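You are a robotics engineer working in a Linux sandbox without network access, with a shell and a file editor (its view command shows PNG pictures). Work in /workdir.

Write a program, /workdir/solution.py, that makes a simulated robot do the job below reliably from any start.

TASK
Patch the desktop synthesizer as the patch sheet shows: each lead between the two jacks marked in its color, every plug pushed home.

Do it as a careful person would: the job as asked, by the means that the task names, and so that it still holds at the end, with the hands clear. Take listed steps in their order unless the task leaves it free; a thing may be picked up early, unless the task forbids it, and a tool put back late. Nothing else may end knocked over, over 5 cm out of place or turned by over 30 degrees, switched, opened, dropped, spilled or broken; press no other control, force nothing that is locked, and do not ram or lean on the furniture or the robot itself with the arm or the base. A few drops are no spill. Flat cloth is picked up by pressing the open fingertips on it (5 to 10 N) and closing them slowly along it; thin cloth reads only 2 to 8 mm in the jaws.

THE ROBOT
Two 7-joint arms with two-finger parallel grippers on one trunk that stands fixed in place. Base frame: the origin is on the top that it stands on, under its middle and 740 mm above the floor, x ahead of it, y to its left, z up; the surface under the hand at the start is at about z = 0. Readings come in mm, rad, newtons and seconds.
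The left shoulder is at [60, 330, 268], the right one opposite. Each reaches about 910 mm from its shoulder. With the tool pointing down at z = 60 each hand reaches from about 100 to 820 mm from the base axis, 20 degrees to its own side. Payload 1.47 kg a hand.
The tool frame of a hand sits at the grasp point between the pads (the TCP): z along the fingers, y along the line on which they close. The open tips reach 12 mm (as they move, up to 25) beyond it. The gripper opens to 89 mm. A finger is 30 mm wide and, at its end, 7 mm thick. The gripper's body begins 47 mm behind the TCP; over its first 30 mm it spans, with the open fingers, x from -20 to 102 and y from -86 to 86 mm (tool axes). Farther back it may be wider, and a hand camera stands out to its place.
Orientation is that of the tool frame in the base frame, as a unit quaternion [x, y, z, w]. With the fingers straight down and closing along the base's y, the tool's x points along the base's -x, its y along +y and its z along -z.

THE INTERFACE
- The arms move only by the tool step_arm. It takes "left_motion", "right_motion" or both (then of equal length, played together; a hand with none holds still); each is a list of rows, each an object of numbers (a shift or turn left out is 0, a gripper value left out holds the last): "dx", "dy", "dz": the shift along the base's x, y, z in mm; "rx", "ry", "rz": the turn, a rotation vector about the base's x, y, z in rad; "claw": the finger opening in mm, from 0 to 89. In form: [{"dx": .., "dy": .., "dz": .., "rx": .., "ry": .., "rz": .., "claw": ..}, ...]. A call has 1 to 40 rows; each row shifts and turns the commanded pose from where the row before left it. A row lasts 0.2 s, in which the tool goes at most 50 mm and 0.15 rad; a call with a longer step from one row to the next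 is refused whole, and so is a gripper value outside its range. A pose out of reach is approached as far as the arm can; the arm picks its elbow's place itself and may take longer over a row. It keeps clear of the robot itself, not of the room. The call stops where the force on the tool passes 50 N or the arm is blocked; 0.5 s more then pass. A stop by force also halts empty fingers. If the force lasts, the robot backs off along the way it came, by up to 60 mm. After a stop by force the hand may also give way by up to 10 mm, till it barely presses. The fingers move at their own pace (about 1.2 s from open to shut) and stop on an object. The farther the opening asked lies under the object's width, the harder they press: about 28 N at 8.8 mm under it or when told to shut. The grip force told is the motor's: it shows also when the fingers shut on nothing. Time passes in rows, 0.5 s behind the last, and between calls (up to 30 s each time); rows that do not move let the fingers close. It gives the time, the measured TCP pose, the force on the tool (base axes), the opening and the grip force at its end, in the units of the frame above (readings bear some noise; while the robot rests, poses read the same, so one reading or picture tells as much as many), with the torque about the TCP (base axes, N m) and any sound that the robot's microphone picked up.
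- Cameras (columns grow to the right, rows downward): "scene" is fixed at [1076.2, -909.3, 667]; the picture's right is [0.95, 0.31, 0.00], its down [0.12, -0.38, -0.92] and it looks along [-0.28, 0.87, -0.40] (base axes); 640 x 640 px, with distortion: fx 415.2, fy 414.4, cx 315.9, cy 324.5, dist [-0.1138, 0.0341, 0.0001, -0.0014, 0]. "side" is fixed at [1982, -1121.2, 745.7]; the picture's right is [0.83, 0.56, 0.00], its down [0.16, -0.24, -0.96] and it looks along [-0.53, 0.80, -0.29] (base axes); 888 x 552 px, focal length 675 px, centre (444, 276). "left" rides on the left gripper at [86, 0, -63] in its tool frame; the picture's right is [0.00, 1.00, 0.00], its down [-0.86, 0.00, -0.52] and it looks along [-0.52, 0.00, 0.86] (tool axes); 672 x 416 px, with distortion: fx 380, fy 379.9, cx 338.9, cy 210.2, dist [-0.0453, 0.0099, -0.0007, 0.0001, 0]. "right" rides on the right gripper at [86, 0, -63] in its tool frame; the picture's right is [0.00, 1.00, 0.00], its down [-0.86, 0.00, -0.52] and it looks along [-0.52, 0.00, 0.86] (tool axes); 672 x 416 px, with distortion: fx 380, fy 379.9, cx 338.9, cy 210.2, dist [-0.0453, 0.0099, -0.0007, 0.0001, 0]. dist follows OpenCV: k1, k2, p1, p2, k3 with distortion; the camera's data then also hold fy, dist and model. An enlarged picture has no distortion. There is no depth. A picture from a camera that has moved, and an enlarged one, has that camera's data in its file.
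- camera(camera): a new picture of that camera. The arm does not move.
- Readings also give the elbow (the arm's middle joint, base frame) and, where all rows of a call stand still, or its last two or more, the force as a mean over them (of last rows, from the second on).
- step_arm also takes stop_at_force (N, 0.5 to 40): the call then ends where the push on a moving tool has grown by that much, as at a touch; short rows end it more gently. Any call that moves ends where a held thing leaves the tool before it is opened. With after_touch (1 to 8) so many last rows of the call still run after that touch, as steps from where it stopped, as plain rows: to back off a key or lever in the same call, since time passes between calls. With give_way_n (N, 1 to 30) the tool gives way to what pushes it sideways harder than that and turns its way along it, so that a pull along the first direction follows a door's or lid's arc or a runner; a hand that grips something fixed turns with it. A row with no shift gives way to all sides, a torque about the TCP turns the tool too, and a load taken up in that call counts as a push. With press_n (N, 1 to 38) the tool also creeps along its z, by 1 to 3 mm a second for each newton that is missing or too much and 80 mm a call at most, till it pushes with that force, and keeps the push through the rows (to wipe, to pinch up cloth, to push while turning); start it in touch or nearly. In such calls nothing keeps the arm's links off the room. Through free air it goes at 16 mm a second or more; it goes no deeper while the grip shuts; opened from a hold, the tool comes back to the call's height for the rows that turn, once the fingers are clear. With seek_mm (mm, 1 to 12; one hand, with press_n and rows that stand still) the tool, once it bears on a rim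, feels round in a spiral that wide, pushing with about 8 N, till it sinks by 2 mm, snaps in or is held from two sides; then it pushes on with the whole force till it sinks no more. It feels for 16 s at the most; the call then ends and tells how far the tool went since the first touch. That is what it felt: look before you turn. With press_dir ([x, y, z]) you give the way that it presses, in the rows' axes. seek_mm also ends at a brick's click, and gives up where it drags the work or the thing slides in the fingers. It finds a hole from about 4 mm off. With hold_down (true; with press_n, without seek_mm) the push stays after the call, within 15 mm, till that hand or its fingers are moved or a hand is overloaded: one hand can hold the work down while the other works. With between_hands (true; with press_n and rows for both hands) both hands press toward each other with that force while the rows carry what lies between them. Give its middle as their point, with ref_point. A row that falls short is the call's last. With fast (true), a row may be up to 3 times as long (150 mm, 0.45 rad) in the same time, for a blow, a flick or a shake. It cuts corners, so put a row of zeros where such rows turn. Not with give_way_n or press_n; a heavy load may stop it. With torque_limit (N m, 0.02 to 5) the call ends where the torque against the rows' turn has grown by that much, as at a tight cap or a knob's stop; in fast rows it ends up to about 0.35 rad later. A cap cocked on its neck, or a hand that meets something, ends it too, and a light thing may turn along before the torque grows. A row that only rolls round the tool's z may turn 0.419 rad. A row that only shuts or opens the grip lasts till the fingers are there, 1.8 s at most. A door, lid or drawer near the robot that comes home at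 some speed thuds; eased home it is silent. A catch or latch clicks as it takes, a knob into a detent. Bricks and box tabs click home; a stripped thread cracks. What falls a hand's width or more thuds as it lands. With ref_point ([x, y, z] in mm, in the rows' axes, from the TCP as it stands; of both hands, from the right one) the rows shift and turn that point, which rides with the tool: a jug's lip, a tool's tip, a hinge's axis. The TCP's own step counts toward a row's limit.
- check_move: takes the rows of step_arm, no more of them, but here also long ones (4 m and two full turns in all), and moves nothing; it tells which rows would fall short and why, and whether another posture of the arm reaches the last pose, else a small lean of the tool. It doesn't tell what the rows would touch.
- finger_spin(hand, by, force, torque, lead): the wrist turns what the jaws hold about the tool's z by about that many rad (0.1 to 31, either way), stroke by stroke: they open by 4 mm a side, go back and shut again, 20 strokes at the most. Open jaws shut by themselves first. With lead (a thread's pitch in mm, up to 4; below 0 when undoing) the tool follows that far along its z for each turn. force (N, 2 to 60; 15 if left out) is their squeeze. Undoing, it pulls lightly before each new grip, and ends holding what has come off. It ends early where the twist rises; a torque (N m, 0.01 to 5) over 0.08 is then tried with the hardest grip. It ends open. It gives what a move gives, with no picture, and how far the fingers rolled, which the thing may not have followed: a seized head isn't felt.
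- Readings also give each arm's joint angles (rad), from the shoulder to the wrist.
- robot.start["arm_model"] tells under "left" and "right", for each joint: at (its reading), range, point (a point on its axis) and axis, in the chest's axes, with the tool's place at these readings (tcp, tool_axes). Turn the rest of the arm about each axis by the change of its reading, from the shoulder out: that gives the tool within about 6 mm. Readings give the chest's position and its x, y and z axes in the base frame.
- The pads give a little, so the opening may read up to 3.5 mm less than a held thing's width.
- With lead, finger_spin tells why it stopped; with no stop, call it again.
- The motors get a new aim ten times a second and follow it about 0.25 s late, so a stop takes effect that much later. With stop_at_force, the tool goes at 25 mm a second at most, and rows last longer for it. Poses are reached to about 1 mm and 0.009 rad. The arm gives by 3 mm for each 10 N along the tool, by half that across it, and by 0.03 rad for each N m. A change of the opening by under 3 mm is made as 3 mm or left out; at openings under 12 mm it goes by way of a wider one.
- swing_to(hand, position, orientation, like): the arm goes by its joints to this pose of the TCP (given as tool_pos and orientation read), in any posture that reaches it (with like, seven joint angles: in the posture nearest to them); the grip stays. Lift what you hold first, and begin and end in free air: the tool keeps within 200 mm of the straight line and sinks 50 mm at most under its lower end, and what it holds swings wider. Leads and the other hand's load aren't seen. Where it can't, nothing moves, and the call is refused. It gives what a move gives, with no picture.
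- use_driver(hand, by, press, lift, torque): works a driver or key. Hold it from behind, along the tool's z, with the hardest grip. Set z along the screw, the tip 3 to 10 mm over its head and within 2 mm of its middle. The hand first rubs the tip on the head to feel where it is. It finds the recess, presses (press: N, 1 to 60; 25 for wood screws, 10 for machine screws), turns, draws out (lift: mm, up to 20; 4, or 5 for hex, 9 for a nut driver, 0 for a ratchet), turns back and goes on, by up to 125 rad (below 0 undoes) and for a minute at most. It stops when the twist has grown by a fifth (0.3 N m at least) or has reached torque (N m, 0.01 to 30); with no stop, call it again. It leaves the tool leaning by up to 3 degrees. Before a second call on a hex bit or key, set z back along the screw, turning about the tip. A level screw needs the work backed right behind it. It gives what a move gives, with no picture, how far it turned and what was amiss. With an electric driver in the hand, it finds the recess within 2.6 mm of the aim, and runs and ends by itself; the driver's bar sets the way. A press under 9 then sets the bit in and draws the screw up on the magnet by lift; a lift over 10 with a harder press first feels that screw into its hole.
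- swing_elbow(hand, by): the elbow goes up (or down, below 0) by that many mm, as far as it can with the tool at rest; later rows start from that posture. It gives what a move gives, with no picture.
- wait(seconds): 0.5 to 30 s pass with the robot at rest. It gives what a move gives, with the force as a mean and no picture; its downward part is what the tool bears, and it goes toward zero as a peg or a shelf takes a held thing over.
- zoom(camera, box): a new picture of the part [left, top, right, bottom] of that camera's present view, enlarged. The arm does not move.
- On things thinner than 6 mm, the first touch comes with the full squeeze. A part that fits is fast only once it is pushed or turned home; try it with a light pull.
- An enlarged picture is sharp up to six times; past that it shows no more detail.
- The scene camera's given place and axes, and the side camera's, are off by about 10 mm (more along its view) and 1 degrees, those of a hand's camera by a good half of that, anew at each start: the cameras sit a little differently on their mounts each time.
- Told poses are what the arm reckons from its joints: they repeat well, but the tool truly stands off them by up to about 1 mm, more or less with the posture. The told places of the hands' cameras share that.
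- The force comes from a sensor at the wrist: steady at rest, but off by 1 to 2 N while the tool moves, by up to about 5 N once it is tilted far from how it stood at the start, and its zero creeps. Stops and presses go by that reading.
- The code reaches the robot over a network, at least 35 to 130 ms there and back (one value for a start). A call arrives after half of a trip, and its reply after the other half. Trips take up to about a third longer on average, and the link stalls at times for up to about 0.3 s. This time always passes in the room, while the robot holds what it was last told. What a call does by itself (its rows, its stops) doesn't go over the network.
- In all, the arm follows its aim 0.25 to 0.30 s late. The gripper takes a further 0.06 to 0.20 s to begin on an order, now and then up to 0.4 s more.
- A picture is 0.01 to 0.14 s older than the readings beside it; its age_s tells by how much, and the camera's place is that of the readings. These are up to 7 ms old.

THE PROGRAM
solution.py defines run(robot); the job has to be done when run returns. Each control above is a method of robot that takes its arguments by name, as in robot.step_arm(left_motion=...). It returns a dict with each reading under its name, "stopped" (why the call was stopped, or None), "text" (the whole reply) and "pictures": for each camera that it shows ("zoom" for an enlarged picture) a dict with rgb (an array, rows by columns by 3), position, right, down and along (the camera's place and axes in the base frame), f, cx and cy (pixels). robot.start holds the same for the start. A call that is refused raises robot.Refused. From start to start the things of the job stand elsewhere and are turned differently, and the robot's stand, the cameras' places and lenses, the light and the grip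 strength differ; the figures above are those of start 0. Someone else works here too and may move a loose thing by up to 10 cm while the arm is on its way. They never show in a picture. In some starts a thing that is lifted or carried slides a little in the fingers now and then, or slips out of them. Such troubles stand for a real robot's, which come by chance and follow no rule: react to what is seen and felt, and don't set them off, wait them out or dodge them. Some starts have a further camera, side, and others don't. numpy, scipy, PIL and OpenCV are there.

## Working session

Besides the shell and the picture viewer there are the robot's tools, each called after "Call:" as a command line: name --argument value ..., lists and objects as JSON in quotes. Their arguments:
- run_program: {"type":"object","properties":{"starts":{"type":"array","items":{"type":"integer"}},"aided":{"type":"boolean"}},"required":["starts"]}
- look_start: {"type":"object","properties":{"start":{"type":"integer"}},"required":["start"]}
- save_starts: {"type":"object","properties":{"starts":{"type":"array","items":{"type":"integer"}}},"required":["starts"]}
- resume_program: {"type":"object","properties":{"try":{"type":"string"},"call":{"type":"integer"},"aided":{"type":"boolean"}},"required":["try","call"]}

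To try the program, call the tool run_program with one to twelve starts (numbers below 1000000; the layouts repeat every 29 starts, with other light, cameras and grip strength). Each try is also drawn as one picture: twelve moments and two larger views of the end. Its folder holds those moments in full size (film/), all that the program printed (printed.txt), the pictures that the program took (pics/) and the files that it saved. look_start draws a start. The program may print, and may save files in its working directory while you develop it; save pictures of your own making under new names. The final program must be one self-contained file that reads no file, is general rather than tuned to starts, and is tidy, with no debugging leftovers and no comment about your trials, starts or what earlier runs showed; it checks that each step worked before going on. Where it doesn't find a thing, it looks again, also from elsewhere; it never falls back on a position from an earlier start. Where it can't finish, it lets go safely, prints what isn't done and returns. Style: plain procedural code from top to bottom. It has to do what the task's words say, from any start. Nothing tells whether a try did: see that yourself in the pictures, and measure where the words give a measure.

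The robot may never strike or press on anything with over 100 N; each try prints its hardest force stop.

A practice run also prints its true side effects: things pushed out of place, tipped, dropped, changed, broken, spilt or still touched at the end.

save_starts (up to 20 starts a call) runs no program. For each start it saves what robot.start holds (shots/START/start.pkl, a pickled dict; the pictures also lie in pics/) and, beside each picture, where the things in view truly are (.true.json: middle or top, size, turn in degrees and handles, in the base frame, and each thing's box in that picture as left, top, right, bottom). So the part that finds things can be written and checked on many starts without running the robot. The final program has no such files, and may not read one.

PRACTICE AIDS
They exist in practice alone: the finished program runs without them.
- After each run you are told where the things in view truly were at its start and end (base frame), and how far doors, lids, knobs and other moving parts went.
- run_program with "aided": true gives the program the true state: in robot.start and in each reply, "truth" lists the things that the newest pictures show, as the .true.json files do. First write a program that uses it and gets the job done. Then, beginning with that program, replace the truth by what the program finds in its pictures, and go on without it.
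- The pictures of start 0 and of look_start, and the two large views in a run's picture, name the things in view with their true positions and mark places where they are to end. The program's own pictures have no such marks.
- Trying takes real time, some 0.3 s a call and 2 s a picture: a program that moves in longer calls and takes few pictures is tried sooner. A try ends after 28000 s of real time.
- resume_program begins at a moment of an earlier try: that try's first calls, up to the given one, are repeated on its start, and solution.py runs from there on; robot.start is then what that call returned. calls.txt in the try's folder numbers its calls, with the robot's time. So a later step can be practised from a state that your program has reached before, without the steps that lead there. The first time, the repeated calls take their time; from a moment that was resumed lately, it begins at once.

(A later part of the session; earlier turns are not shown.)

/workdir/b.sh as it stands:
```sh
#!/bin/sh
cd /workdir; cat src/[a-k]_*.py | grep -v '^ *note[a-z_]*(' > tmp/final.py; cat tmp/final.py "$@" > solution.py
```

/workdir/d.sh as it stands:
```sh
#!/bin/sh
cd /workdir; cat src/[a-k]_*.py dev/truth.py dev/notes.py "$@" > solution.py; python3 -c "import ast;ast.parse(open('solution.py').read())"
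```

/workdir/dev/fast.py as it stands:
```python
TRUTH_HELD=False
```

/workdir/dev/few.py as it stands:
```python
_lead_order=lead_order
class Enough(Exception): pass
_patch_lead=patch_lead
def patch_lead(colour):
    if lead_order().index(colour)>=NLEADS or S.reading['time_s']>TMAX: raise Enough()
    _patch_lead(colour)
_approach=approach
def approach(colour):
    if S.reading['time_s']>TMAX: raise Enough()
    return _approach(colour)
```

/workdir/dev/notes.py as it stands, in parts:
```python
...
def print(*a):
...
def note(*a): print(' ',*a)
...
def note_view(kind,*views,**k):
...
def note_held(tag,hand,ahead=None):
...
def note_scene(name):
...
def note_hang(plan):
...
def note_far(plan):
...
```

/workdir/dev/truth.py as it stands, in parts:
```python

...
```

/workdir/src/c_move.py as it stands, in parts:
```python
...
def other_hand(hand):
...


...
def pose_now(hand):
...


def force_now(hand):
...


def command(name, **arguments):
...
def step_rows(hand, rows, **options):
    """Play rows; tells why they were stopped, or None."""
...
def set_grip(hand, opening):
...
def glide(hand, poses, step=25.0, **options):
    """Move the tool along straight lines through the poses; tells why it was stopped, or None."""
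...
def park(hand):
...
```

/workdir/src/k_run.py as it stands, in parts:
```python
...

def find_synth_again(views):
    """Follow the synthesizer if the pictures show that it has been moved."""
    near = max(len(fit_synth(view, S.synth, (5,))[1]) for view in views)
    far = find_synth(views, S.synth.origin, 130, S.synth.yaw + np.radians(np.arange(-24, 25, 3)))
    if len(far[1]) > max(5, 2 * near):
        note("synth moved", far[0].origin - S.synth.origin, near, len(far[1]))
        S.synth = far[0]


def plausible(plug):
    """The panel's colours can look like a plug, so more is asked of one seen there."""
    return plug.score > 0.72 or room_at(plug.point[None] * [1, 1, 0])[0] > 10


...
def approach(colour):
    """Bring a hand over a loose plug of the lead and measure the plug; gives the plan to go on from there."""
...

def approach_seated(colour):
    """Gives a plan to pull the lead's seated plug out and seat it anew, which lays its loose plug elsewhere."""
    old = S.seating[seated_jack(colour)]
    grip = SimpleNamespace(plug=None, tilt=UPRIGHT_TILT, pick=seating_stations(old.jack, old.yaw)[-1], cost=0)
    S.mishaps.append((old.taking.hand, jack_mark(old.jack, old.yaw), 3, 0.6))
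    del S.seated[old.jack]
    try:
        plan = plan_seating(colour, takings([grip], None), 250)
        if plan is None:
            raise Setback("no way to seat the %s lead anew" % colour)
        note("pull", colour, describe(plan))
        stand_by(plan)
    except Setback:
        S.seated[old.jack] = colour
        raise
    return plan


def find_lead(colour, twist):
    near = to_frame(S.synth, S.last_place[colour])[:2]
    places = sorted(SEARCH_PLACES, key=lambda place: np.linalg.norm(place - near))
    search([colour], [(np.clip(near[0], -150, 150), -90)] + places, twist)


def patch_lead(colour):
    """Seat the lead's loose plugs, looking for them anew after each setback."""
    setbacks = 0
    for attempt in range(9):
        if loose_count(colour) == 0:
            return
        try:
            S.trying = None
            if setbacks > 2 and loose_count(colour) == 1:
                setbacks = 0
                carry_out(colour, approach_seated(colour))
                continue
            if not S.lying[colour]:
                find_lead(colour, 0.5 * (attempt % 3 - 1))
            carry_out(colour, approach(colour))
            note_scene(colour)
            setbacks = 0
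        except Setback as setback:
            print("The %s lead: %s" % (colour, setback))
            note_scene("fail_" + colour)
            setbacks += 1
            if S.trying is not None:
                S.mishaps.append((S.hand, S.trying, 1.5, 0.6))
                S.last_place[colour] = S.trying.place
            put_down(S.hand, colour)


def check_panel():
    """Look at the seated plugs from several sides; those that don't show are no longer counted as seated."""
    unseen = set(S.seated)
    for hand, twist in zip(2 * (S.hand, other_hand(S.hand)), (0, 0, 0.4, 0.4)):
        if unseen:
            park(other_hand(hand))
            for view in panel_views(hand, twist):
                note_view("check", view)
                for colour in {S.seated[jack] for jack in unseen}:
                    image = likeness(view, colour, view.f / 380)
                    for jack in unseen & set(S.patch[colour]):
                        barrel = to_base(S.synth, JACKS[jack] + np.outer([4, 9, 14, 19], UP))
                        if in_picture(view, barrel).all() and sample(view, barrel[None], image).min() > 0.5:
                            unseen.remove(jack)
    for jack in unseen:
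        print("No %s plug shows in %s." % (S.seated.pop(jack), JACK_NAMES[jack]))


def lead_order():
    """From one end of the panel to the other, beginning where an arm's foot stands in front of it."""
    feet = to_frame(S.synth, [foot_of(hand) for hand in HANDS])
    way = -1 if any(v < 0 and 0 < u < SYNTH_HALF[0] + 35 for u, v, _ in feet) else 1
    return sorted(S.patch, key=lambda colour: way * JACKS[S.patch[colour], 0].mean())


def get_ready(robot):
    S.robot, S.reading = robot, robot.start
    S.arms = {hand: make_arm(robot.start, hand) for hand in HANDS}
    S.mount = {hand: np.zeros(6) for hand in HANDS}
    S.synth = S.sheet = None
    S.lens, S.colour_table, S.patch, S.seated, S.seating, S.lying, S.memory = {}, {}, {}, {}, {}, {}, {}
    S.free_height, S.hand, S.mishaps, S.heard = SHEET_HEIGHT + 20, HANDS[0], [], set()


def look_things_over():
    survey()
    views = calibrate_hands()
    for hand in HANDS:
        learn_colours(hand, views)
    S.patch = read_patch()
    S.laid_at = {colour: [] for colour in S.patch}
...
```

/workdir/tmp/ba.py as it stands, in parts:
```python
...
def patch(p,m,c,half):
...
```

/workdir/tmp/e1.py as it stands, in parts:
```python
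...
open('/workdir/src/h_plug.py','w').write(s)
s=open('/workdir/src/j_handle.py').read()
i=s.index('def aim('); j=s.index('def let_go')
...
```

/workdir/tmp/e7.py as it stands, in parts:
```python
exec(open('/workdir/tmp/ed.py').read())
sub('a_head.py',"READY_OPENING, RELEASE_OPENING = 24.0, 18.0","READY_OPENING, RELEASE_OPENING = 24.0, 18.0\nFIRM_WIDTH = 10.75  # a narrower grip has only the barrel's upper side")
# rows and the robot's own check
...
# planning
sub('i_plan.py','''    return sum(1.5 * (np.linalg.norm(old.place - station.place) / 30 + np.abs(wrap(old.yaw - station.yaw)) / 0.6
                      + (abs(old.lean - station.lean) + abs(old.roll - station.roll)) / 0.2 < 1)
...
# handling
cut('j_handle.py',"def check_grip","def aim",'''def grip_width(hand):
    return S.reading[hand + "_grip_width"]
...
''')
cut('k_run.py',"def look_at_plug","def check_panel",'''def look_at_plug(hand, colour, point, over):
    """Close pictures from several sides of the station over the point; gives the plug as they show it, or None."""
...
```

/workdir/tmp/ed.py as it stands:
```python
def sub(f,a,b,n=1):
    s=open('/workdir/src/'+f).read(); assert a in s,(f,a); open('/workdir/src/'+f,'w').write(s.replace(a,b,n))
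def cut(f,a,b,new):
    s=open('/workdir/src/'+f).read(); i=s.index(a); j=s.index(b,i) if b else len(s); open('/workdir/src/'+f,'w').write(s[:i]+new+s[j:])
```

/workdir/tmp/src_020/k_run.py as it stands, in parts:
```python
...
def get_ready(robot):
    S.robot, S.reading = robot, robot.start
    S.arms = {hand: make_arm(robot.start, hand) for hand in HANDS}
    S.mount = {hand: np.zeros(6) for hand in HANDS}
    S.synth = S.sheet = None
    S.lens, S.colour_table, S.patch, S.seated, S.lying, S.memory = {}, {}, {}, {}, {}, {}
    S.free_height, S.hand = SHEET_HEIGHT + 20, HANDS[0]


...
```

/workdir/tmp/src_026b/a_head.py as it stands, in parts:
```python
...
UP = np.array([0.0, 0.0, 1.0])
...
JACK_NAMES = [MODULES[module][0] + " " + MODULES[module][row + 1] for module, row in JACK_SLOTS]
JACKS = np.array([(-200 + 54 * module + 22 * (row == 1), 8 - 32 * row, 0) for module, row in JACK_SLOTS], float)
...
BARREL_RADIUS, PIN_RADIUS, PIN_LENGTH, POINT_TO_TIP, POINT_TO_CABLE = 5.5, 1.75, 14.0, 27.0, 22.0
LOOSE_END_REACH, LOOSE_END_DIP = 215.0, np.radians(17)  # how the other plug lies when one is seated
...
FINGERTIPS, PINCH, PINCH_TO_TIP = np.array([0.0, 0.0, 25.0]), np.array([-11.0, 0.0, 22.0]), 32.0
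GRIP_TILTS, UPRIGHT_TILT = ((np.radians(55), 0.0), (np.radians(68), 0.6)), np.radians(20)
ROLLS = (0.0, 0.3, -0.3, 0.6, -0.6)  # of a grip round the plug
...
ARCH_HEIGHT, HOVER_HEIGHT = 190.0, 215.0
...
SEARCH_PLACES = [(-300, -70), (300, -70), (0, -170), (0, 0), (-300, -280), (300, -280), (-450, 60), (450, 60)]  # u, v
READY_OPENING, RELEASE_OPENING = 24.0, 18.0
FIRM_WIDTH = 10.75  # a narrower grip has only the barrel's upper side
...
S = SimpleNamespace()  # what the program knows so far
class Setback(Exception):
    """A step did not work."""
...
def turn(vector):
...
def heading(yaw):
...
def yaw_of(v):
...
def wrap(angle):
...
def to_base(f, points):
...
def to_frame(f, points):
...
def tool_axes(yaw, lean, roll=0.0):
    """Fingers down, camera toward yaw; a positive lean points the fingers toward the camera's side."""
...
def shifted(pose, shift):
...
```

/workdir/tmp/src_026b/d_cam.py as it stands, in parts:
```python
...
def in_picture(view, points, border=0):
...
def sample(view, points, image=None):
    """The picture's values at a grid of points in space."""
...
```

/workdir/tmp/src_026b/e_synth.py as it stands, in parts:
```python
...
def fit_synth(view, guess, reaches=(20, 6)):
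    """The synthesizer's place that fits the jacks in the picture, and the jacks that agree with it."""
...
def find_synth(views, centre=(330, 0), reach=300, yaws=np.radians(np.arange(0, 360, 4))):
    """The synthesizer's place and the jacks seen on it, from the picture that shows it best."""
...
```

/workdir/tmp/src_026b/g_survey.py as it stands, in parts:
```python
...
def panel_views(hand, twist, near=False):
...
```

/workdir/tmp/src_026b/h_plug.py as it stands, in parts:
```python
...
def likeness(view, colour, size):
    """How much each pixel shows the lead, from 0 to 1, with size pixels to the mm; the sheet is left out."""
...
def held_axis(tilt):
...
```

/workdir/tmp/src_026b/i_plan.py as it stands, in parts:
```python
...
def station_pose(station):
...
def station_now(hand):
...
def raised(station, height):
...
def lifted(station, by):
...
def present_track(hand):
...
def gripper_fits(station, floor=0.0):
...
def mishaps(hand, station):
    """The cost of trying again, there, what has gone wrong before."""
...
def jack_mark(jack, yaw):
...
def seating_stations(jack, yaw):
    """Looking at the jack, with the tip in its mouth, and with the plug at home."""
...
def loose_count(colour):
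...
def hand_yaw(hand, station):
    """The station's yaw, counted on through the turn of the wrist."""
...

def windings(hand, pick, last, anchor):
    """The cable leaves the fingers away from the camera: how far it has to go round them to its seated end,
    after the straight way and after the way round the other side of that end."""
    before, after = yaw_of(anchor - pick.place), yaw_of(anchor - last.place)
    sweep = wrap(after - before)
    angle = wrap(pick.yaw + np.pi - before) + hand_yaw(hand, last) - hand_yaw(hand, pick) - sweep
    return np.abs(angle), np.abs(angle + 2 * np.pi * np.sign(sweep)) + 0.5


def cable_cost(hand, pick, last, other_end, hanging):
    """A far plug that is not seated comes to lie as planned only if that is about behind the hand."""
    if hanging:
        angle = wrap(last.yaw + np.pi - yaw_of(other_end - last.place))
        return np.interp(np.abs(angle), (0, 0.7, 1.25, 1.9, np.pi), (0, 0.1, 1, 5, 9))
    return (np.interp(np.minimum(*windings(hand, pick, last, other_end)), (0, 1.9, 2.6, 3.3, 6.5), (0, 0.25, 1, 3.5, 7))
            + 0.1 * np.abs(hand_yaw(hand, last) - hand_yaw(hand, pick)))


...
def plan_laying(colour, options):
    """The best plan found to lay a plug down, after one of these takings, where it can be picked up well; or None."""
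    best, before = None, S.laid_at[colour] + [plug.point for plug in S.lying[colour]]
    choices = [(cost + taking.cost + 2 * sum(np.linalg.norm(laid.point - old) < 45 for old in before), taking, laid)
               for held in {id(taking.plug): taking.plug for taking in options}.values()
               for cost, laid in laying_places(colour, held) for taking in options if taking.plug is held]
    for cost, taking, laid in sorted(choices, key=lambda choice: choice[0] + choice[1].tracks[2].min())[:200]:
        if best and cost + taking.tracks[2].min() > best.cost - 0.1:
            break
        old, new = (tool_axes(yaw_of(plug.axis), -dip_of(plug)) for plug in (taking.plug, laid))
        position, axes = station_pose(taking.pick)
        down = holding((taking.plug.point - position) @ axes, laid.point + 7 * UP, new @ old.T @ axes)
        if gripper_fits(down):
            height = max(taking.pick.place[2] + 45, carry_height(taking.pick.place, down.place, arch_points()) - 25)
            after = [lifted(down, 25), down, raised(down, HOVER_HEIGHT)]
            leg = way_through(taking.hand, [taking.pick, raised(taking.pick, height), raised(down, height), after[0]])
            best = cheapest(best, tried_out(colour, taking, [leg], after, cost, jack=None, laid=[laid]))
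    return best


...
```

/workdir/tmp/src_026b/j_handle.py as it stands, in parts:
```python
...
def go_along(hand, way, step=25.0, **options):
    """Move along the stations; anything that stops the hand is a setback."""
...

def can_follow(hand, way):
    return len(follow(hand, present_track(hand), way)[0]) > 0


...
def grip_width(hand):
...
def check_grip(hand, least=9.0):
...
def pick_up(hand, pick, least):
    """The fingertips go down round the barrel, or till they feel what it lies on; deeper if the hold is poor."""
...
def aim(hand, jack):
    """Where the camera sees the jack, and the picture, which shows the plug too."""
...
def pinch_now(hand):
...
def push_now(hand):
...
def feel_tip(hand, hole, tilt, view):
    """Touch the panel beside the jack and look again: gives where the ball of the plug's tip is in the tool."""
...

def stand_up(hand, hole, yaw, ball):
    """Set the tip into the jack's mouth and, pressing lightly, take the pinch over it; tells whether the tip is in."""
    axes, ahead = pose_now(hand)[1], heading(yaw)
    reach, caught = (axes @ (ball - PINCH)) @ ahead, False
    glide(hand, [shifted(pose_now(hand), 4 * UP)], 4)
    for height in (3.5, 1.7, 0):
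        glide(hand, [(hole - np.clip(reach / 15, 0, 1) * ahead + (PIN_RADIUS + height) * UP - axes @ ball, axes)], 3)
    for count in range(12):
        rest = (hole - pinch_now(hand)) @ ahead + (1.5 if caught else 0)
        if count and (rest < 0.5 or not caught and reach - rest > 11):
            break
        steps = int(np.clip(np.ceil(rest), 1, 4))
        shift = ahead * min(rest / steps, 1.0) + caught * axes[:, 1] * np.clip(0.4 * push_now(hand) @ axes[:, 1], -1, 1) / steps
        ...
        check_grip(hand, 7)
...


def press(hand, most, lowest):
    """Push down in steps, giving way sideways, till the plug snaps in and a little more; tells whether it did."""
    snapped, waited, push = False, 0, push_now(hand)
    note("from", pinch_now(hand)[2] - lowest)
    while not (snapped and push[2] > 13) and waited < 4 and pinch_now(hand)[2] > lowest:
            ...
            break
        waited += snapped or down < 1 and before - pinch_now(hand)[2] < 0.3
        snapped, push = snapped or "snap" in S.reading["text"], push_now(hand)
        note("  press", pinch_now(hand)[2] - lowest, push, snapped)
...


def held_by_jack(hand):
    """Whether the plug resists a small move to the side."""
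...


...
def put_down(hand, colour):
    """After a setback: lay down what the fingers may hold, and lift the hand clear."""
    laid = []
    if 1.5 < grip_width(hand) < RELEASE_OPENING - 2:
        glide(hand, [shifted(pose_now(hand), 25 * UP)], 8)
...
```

```bash
cd /workdir && cp -r src tmp/src_029 && cat > tmp/e30.py <<'EOF'
exec(open('/workdir/tmp/ed.py').read())
# ---- handling
sub('j_handle.py','''def can_follow(hand, way):''','''def nearest_station(hand, way):
    here = station_now(hand)
    return int(np.argmin([np.linalg.norm(s.place - here.place) + 60 * abs(wrap(s.yaw - here.yaw)) for s in way]))


def feel_along(hand, way):
    """Move slowly along the stations, heeding any pull of a cable; a second stop is a setback."""
    if glide(hand, [station_pose(station) for station in way], 12, stop_at_force=4.5):
        note_stop("felt", hand, nearest_station(hand, way), len(way))
        check_grip(hand)
        go_along(hand, way[nearest_station(hand, way):], 12, stop_at_force=4.5)


def can_follow(hand, way):''')
cut('j_handle.py','def stand_up(','def press(','''def press_along(hand, shifts, force):
    step_rows(hand, [dict(dx=shift[0], dy=shift[1]) for shift in shifts],
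              press_n=float(np.clip(force + S.force_zero[2], 1, force + 3)), press_dir=[0, 0, -1])
    check_grip(hand, 7)


def stand_up(hand, hole, yaw, ball, short):
    """Set the tip down just short of the jack's mouth and, pressing lightly, take the pinch over the jack.
    Tells whether the plug may stand now."""
    axes, ahead = pose_now(hand)[1], heading(yaw)
    reach, caught = (axes @ (ball - PINCH)) @ ahead, False
    glide(hand, [shifted(pose_now(hand), 4 * UP)], 4)
    for height in (3.5, 1.7, 0):
        glide(hand, [(hole - short * np.clip(reach / 15, 0, 1) * ahead + (PIN_RADIUS + height) * UP - axes @ ball, axes)], 3)
    for count in range(12):
        rest = (hole - pinch_now(hand)) @ ahead + (1.5 if caught else 0)
        if count and (rest < 0.5 or not caught and reach - rest > 11):
            break
        steps = int(np.clip(np.ceil(rest), 1, 4))
        aside = caught * axes[:, 1] * np.clip(0.4 * push_now(hand) @ axes[:, 1], -1, 1)
        press_along(hand, [UP * 0] * (2 * (count == 0)) + [ahead * min(rest / steps, 1.0) + aside / steps] * steps, 2.7)
        caught = caught or push_now(hand) @ ahead < -2
        note_held("arc %s" % ((pinch_now(hand) - hole) @ np.c_[ahead, axes[:, 1], UP]), hand)
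        if push_now(hand) @ ahead < -13:
            glide(hand, [shifted(pose_now(hand), -10 * ahead)], 4)
            raise Setback("the plug does not turn in the fingers")
    note("caught", caught, "sunk", np.linalg.norm(ball - PINCH) + PIN_RADIUS - (pinch_now(hand) - hole)[2])
    return caught or reach < 9


def rock_in(hand, yaw, level):
    """Rock the standing plug, pressing lightly, till the pinch has sunk to the level."""
    ways = np.c_[heading(yaw), pose_now(hand)[1][:, 1]]
    for shift in [0.8 * push_now(hand), *(ways @ way for way in ((-4, 0), (4, 3), (4, -3), (-4, -3), (0, 3)))]:
        if pinch_now(hand)[2] > level:
            press_along(hand, np.outer([0.5, 0.5, 0, 0], shift), 5)
            note("  rock", level - pinch_now(hand)[2], push_now(hand))


def held_by_jack(hand):
    """Whether the plug, with the push taken off it, resists a small move to either side."""
    glide(hand, [shifted(pose_now(hand), push_now(hand).clip([-5, -5, 0], 8) * 0.55 + 0.5 * UP)], 3)
    side, pushes = pose_now(hand)[1][:, 1], []
    for way in (1.5, -3, 1.5):
        step_rows(hand, [dict(dx=way * side[0], dy=way * side[1])] * 2)
        pushes.append(push_now(hand) @ side)
    note("sideways", np.array(pushes))
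    return pushes[1] - pushes[0] > 4.2


''')
sub('j_handle.py','''    snapped, waited, push = False, 0, push_now(hand)
''','''    snapped, waited, push = "snap" in S.heard, 0, push_now(hand)
''')
sub('j_handle.py','''snapped or "snap" in S.reading["text"], push_now(hand)''','''"snap" in S.heard, push_now(hand)''')
s=open('src/j_handle.py').read(); i=s.rindex('def held_by_jack('); 
open('src/j_handle.py','w').write(s[:i]+'''def find_jack(hand, jack, yaw):
    """Get the held plug to stand with its pin in the jack; gives the jack's place."""
    for short in (1, 3.5, 1, 2.5):
        go_along(hand, seating_stations(jack, yaw)[:1], 5, stop_at_force=6)
        check_grip(hand, FIRM_WIDTH - 0.3)
        hole, view = aim(hand, jack)
        S.force_zero = force_now(hand)
        ball = feel_tip(hand, hole, S.tilt, view)
        S.tilt = np.arctan2(*(ball - PINCH)[[0, 2]])
        if S.tilt > np.radians(75):
            raise Setback("the plug lies too flat in the fingers")
        if stand_up(hand, hole, yaw, ball, short):
            level = hole[2] + np.linalg.norm(ball - PINCH) + PIN_RADIUS - 4.5
            rock_in(hand, yaw, level)
            if held_by_jack(hand):
                return hole
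            S.tilt = UPRIGHT_TILT if pinch_now(hand)[2] > level + 2 else S.tilt
        glide(hand, [shifted(pose_now(hand), 14 * UP)], 5, stop_at_force=6)
    raise Setback("the pin did not find the jack")


def push_in(plan):
    """Put the held plug into the jack and press it home, with a new grip if it slides in the fingers."""
    hand, S.trying = plan.taking.hand, jack_mark(plan.jack, plan.yaw)
    S.heard.discard("snap")
    hole = find_jack(hand, plan.jack, plan.yaw)
    for again in range(3):
        if again:
            set_grip(hand, READY_OPENING)
            axes = tool_axes(plan.yaw, -UPRIGHT_TILT)
            glide(hand, [(hole + 22 * UP - axes @ [0, 0, 19], axes)], 3, stop_at_force=8)
            set_grip(hand, 0)
            note_held("regrip", hand)
        if press(hand, 42 if again else 30, hole[2] + 13):
            return
        note_held("stuck", hand)
    raise Setback("the plug did not go home")


def let_go(hand):
    """Open the fingers and rise from among the cables; where one holds the hand back, go down a little and aside."""
    set_grip(hand, RELEASE_OPENING)
    lowest = station_now(hand).place[2]
    for count, aside in enumerate(ESCAPES):
        here = station_now(hand)
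        clear = raised(here, max(HOVER_HEIGHT, here.place[2] + 5))
        if not glide(hand, [station_pose(clear)], 4.5, stop_at_force=max(3, 3 * (count - 4))):
            break
        note_stop("hooked", hand, count)
        here = station_now(hand)
        below = raised(here, max(lowest, here.place[2] - 8))
        beside = below._replace(place=below.place + turn(UP * here.yaw)[:, :2] @ aside)
        glide(hand, [station_pose(below)], 4)
        glide(hand, [station_pose(beside)], 4, stop_at_force=3)
    set_grip(hand, READY_OPENING)


def carry(plan):
    """Take the held plug along the plan's legs, letting a hanging lead come to rest between them."""
    hand = plan.taking.hand
    for count, leg in enumerate(plan.legs):
        S.way_back = None if count else [plan.taking.pick] + leg
        if count:
            note_hang(plan)
            command("wait", seconds=2)
        feel_along(hand, leg)
        check_grip(hand)
    note_far(plan)
    if plan.jack is None:
        glide(hand, [shifted(pose_now(hand), -25 * UP)], 5, stop_at_force=4)


def carry_out(colour, plan):
    hand, S.tilt, S.way_back = plan.taking.hand, plan.taking.tilt, None
    pick_up(hand, plan.taking.pick, 9 if plan.jack is None else FIRM_WIDTH)
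    carry(plan)
    if plan.jack is None:
        S.laid_at[colour].append(plan.laid[0].point)
    else:
        push_in(plan)
        S.seated[plan.jack] = colour
    S.lying[colour] = plan.laid
    let_go(hand)
    note_far(plan)


def carry_back(hand):
    """Take the held plug back the way it came, which also undoes what its cable has caught on, and set it down."""
    pick, way = S.way_back[0], S.way_back[1:]
    feel_along(hand, way[nearest_station(hand, way)::-1])
    glide(hand, [station_pose(lifted(pick, 3))], 4, stop_at_force=3)


def lay_aside(hand, colour):
    """Lay the held plug of a free lead where it can be picked up well; gives the plugs as they then lie."""
    axis = pose_now(hand)[1] @ held_axis(max(S.tilt, 0.9))
    plug = SimpleNamespace(point=pinch_now(hand) + (PINCH_TO_TIP - POINT_TO_TIP) * axis, axis=axis)
    plan = plan_laying(colour, [SimpleNamespace(hand=hand, plug=plug, pick=station_now(hand), cost=0, tracks=present_track(hand))])
    if plan is None:
        return []
    carry(plan)
    return plan.laid


def put_down(hand, colour):
    """After a setback: lay down what the fingers may hold, and lift the hand clear."""
    lying, S.lying[colour] = S.lying[colour], []
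    try:
        if 1.5 < grip_width(hand) < RELEASE_OPENING - 2:
            if np.linalg.norm(pinch_now(hand) - to_base(S.synth, JACKS), axis=1).min() < 45:
                go_along(hand, [lifted(station_now(hand), 20)], 5, stop_at_force=6)
            if S.way_back:
                carry_back(hand)
            S.lying[colour] = lying if S.way_back else lay_aside(hand, colour)
    except Setback as setback:
        print("While laying it down:", setback)
    let_go(hand)
''')
sub('a_head.py','''READY_OPENING, RELEASE''','''ESCAPES = [(-30, 0), (-30, 0), (0, 35), (0, -70), (80, 35), (0, 40), (-40, -80), (-40, 40), (0, 0)]  # ahead, aside
READY_OPENING, RELEASE''')
sub('a_head.py','(np.radians(68), 0.6)','(np.radians(66), 1.0)')
# ---- planning
cut('i_plan.py','def windings(','def cable_cost(','''def windings(hand, pick, last, anchor, leaving=np.pi):
    """The cable leaves the fingers at an angle from the camera's side: how far it has to go round them to its other end,
    after the straight way and after the way round the other side of that end."""
    before, after = yaw_of(anchor - pick.place), yaw_of(anchor - last.place)
    sweep = wrap(after - before)
    angle = wrap(pick.yaw + leaving - before) + hand_yaw(hand, last) - hand_yaw(hand, pick) - sweep
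    return np.abs(angle), np.abs(angle + 2 * np.pi * np.sign(sweep)) + 0.5


''')
sub('i_plan.py','''        if gripper_fits(down):
''','''        other_end = laid.point - LOOSE_END_REACH * heading(yaw_of(laid.axis))
        winding = windings(taking.hand, taking.pick, down, other_end, yaw_of(-taking.plug.axis) - taking.pick.yaw)[0]
        if winding < np.pi and gripper_fits(down):
''')
# ---- run
cut('k_run.py','def approach_seated(','def find_lead(','')
cut('k_run.py','def find_synth_again(','def plausible(','''def plugs_shown(views, synth):
    """The seated plugs whose colour shows over their jacks in any of the pictures."""
    shown = set()
    for view in views:
        for colour in set(S.seated.values()):
            image = likeness(view, colour, view.f / 380)
            for jack in set(S.seated) & set(S.patch[colour]):
                barrel = to_base(synth, JACKS[jack] + np.outer([4, 9, 14, 19], UP))
                if in_picture(view, barrel).all() and sample(view, barrel[None], image).min() > 0.5:
                    shown.add(jack)
    return shown


def find_synth_again(views):
    """Follow the synthesizer if the pictures show that it has been moved; tells whether they show it at all."""
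    def support(synth):
        return max(len(fit_synth(view, synth, (4,))[1]) for view in views) + len(plugs_shown(views, synth))

    here = support(S.synth)
    if here < 13:
        spread = 24 if here > 3 else 180
        found = find_synth(views, S.synth.origin, 130, S.synth.yaw + np.radians(np.arange(-spread, spread + 1, 3)))[0]
        there = support(found)
        note("synth", here, there, found.origin - S.synth.origin, np.degrees(wrap(found.yaw - S.synth.yaw)))
        if there > max(here + 1, 5):
            S.synth, here = found, there
    return here > 5


''')
cut('k_run.py','def patch_lead(','def lead_order(','''def check_panel():
    """Look at the seated plugs from several sides; those that don't show are no longer counted as seated."""
    unseen, found = set(S.seated), False
    S.heard.clear()
    for hand, twist in zip(2 * (S.hand, other_hand(S.hand)), (0, 0, 0.4, 0.4)):
        if unseen or not found:
            park(other_hand(hand))
            views = panel_views(hand, twist)
            note_view("check", *views)
            if views and find_synth_again(views):
                unseen, found = unseen - plugs_shown(views, S.synth), True
    if not found:
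        raise Setback("the synthesizer is not to be seen")
    for jack in unseen:
        colour = S.seated.pop(jack)
        S.lying[colour], S.last_place[colour] = [], to_base(S.synth, JACKS[jack])
        print("No %s plug shows in %s." % (colour, JACK_NAMES[jack]))


def patch_lead(colour):
    """Seat the lead's loose plugs, looking for them anew after a setback; gives up for now after three in a row."""
    setbacks = 0
    for attempt in range(9):
        if loose_count(colour) == 0 or setbacks == 3:
            return
        try:
            S.trying = None
            if not S.lying[colour]:
                find_lead(colour, 0.5 * (attempt % 3 - 1))
            carry_out(colour, approach(colour))
            note_scene(colour)
            setbacks = 0
        except Setback as setback:
            print("The %s lead: %s" % (colour, setback))
            note_scene("fail_" + colour)
            setbacks += 1
            if S.trying is not None:
                S.mishaps.append((S.hand, S.trying, 1.5, 0.6))
                S.last_place[colour] = S.trying.place
            put_down(S.hand, colour)
        if S.heard & {"pop", "thud"}:
            check_panel()


''')
sub('k_run.py','''S.seated, S.seating, S.lying, S.memory = {}, {}, {}, {}, {}, {}, {}''','''S.seated, S.lying, S.memory = {}, {}, {}, {}, {}, {}''')
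EOF
python3 tmp/e30.py && cat >> dev/notes.py <<'EOF'
def note_stop(tag,hand,*a):
    note(tag,*a,to_frame(S.synth,station_now(hand).place).round(),'F',force_now(hand),(S.reading['stopped'] or '')[:90].split('): ')[-1])
    if tag=='hooked' or len(S.seated)>1: note_scene(tag)
EOF
./b.sh dev/truth.py && cat tmp/t9.py
```

```text
import sys,os; sys.path.insert(0,'/workdir')
import pickle,time,glob,numpy as np,cv2,json
import solution as m
from types import SimpleNamespace as NS
np.set_printoptions(precision=1,suppress=True,linewidth=170)
S=m.S
exec('\n'.join(l for l in open('/workdir/dev/notes.py').read().split('def note_held')[0].split('def describe')[1:]).join(['def describe','']),m.__dict__)
L=pickle.load(open('/workdir/tmp/layouts.pkl','rb'))
def setup(s):
    d=L[s]
    m.get_ready(NS(start=pickle.load(open(f'/workdir/shots/{s}/start.pkl','rb'))))
    S.synth,S.sheet,S.patch=d['synth'],d['sheet'],d['patch']; S.free_height=190; S.lying=d['lying']
    for c,p in S.lying.items():
        if len(p)==1: p.append(NS(point=p[0].point-294*p[0].axis,axis=-p[0].axis))
    def lane(c,a,b,w):
        A,B=S.lying[a],S.lying[b]
        S.lying[c]=[NS(point=p.point+w*(min(B,key=lambda o:np.linalg.norm(o.point-p.point)).point-p.point),axis=p.axis) for p in A]
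    lane('pink','yellow','blue',.5); lane('white','yellow','blue',-.5); lane('purple','red','green',-1)
    pts=[p.point[:2] for P in S.lying.values() for p in P]+[m.foot_of(h)[:2] for h in m.HANDS]
    pts+=list(m.to_base(S.synth,[[u,v,0] for u,v in((-225,-200),(225,-200),(-360,220),(360,220))])[:,:2]); S.table=cv2.convexHull(np.array(pts,np.float32))
    S.laid_at={c:[] for c in S.patch}
    S.reading=dict(S.reading)
    for h in m.HANDS: S.reading[h+'_joint angles']=m.PARKED
def play(N=8):
    for c in m.lead_order()[:N]:
        for k in range(4):
            if not m.loose_count(c): break
            t=time.time(); p=m.choose_plan(c,S.lying[c])
            print(c[:3] if k==0 else '|',p and m.describe(p).replace('array','').replace('  ',' '),'%.0fs'%(time.time()-t),end='\n' if p is None or k==3 or p.jack is not None and m.loose_count(c)==1 else ' ')
            if p is None: break
            S.reading[p.taking.hand+'_joint angles']=p.posture; S.reading[m.other_hand(p.taking.hand)+'_joint angles']=m.PARKED
            if p.jack is None: S.lying[c]=p.laid; S.laid_at[c].append(p.laid[0].point); continue
            S.seated[p.jack]=c
            S.lying[c]=p.laid
        for j in S.patch[c]: S.seated[j]=c
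        S.lying[c]=[]
if __name__=='__main__':
  for s in map(int,sys.argv[1:]):
    setup(s); print('start',s,'feet',np.array([m.to_frame(S.synth,m.foot_of(h)) for h in m.HANDS])[:,:2].ravel().round())
    play(int(os.environ.get('N',8)))
```

```bash
cd /workdir && cat > tmp/e31.py <<'EOF'
exec(open('/workdir/tmp/ed.py').read())
sub('j_handle.py','''    carry(plan)
    if plan.jack is None:
        S.laid_at''','''    carry(plan)
    S.lying[colour] = plan.laid or S.lying[colour]
    if plan.jack is None:
        S.laid_at''')
sub('j_handle.py','''        S.seated[plan.jack] = colour
    S.lying[colour] = plan.laid
''','''        S.seated[plan.jack], S.lying[colour] = colour, plan.laid
''')
sub('j_handle.py','''    lying, S.lying[colour] = S.lying[colour], []
''','''    laid = []
''')
sub('j_handle.py','''            S.lying[colour] = lying if S.way_back else lay_aside(hand, colour)
    except Setback as setback:
        print("While laying it down:", setback)
''','''            laid = S.lying[colour] if S.way_back else lay_aside(hand, colour)
    except Setback as setback:
        print("While laying it down:", setback)
    S.lying[colour] = laid
''')
EOF
python3 tmp/e31.py && ./b.sh dev/truth.py && (timeout 280 python3 tmp/t9.py 1 4 & timeout 280 python3 tmp/t9.py 0 6 > tmp/o2.txt; wait; cat tmp/o2.txt) 2>&1 | cut -c1-200
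```

```text
start 1 feet [-531. -140.  128. -184.]
whi move right 7.49 roll 0.0 [([283., 123.])] 8s | r j15 6.5 t55 r0 yaw 140 H 345 rest [282 -19 -41] 10 0s | r j18 1.9 t55 r-16 yaw 20 H 135  0s
blu r j11 5.2 t55 r0 yaw 60 H 345 rest [-148 -132 -41] -150 4s | l j17 2.5 t55 r0 yaw 100 H 204  0s
pur r j13 3.6 t55 r0 yaw 20 H 345 rest [ -68 -157 -41] -130 4s | l j12 0.5 t55 r0 yaw -120 H 172  0s
pin r j14 4.7 t66 r0 yaw 80 H 540 rest [ -73 -162 -41] -140 5s | l j9 0.7 t55 r0 yaw -120 H 135  0s
gre r j7 3.8 t55 r0 yaw 60 H 345 rest [-294 -130 -41] -160 3s | l j10 2.1 t55 r0 yaw 20 H 175  0s
yel r j3 5.8 t66 r0 yaw 60 H 540 rest [-289 -162 -41] -140 3s | l j8 1.8 t55 r0 yaw 20 H 217  0s
ora r j5 4.0 t55 r0 yaw 20 H 345 rest [-257 -130 -41] -140 5s | r j4 1.0 t55 r0 yaw -140 H 172  0s
red r j2 2.0 t55 r0 yaw 20 H 345 rest [-311 -130 -41] -140 8s | r j1 0.5 t55 r0 yaw -140 H 135  0s
start 4 feet [-192. -204.  462. -116.]
red move left 4.78 roll 0.0 [([-348., 126.])] 6s | l j2 2.9 t55 r0 yaw 160 H 345 rest [ -8 -157 -41] -50 0s | r j1 1.1 t55 r0 yaw -20 H 135  0s
ora move left 5.49 roll 0.0 [([-340., 121.])] 7s | l j5 3.5 t55 r0 yaw 160 H 540 rest [ 16 -178 -41] -60 0s | r j4 0.8 t55 r0 yaw -40 H 225  0s
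yel l j3 3.8 t55 r0 yaw 80 H 345 rest [ 14 -189 -41] -50 5s | r j8 0.7 t55 r0 yaw -60 H 135  0s
gre move left 6.40 roll 0.0 [([-308., 126.])] 6s | l j10 4.6 t66 r0 yaw 160 H 540 rest [ 181 -130 -41] -40 0s | r j7 1.3 t55 r0 yaw -60 H 225  0s
pin l j14 3.7 t55 r0 yaw 40 H 345 rest [ -46 -189 -41] -130 4s | l j9 2.4 t55 r-16 yaw -40 H 217  0s
pur move left 6.07 roll 0.0 [([-316., 131.])] 6s | l j13 4.9 t55 r0 yaw 20 H 540 rest [ -4 -194 -41] -110 0s | r j12 0.7 t55 r0 yaw -100 H 215  0s
blu l j17 4.2 t55 r0 yaw 40 H 345 rest [ -41 -194 -41] -140 4s | l j11 2.9 t55 r-16 yaw -80 H 225  0s
whi l j18 2.8 t55 r0 yaw 20 H 345 rest [ 40 -157 -41] -130 3s | l j15 1.2 t55 r0 yaw -80 H 225  0s
start 0 feet [ 215.  347. -445.  342.]
red l j1 1.1 t55 r0 yaw 140 H 345 rest [ -14 -164 -41] -30 5s | l j2 0.5 t55 r0 yaw 0 H 135  0s
ora r j5 2.5 t55 r0 yaw 20 H 345 rest [-200 -178 -41] -120 7s | r j4 0.5 t55 r0 yaw -100 H 135  0s
yel l j8 2.4 t55 r0 yaw 20 H 345 rest [-176 -157 -41] -130 6s | r j3 1.3 t55 r0 yaw -60 H 225  0s
gre r j10 1.3 t55 r0 yaw 20 H 345 rest [-122 -157 -41] -130 6s | r j7 0.5 t55 r0 yaw -100 H 220  0s
pin l j14 1.5 t55 r0 yaw 0 H 345 rest [ -73 -162 -41] -140 5s | l j9 0.8 t55 r0 yaw -100 H 216  0s
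pur r j12 3.9 t55 r0 yaw 40 H 345 rest [-170 -164 -41] -150 7s | r j13 1.1 t55 r0 yaw 20 H 214  0s
blu l j17 2.9 t55 r0 yaw 0 H 345 rest [ -62 -164 -41] -150 7s | l j11 1.8 t55 r0 yaw -80 H 225  0s
whi l j18 2.2 t55 r0 yaw 160 H 345 rest [ 316 -157 -41] -50 4s | l j15 1.0 t55 r0 yaw -100 H 224  0s
start 6 feet [-507. -184.  153. -180.]
whi move right 8.56 roll 0.0 [([273., 133.])] 6s | r j18 6.7 t55 r0 yaw 20 H 365 rest [-37 -30  9] -170 0s | l j15 1.4 t55 r0 yaw -180 H 135  0s
blu r j11 4.9 t55 r0 yaw 60 H 345 rest [-148 -132 -41] -150 3s | l j17 2.6 t55 r0 yaw 100 H 204  0s
pur r j13 4.0 t55 r0 yaw 20 H 345 rest [ -38 -178 -41] -120 5s | l j12 0.5 t55 r0 yaw -120 H 172  0s
pin r j14 5.3 t66 r0 yaw 80 H 540 rest [ -73 -162 -41] -140 4s | l j9 0.7 t55 r0 yaw -120 H 135  0s
gre r j7 4.6 t55 r0 yaw 60 H 345 rest [-278 -164 -41] -150 4s | r j10 2.0 t55 r0 yaw 160 H 225  0s
yel move right 5.72 roll 0.0 [([305., 133.])] 7s | r j8 5.1 t55 r0 yaw 20 H 540 rest [-203 -130 -41] -140 0s | r j3 1.1 t55 r0 yaw -160 H 135  0s
ora r j4 3.7 t55 r0 yaw -60 H 345 rest [-358 -19 -41] 170 6s | r j5 1.4 t55 r0 yaw 160 H 225  0s
red r j2 1.9 t55 r0 yaw 20 H 345 rest [-284 -157 -41] -130 5s | r j1 0.4 t55 r0 yaw -140 H 135  0s
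```

```bash
cd /workdir && cat dev/n2.py && ./d.sh dev/n2.py dev/few.py dev/fast.py
```

```text
NLEADS=2; TMAX=480
```

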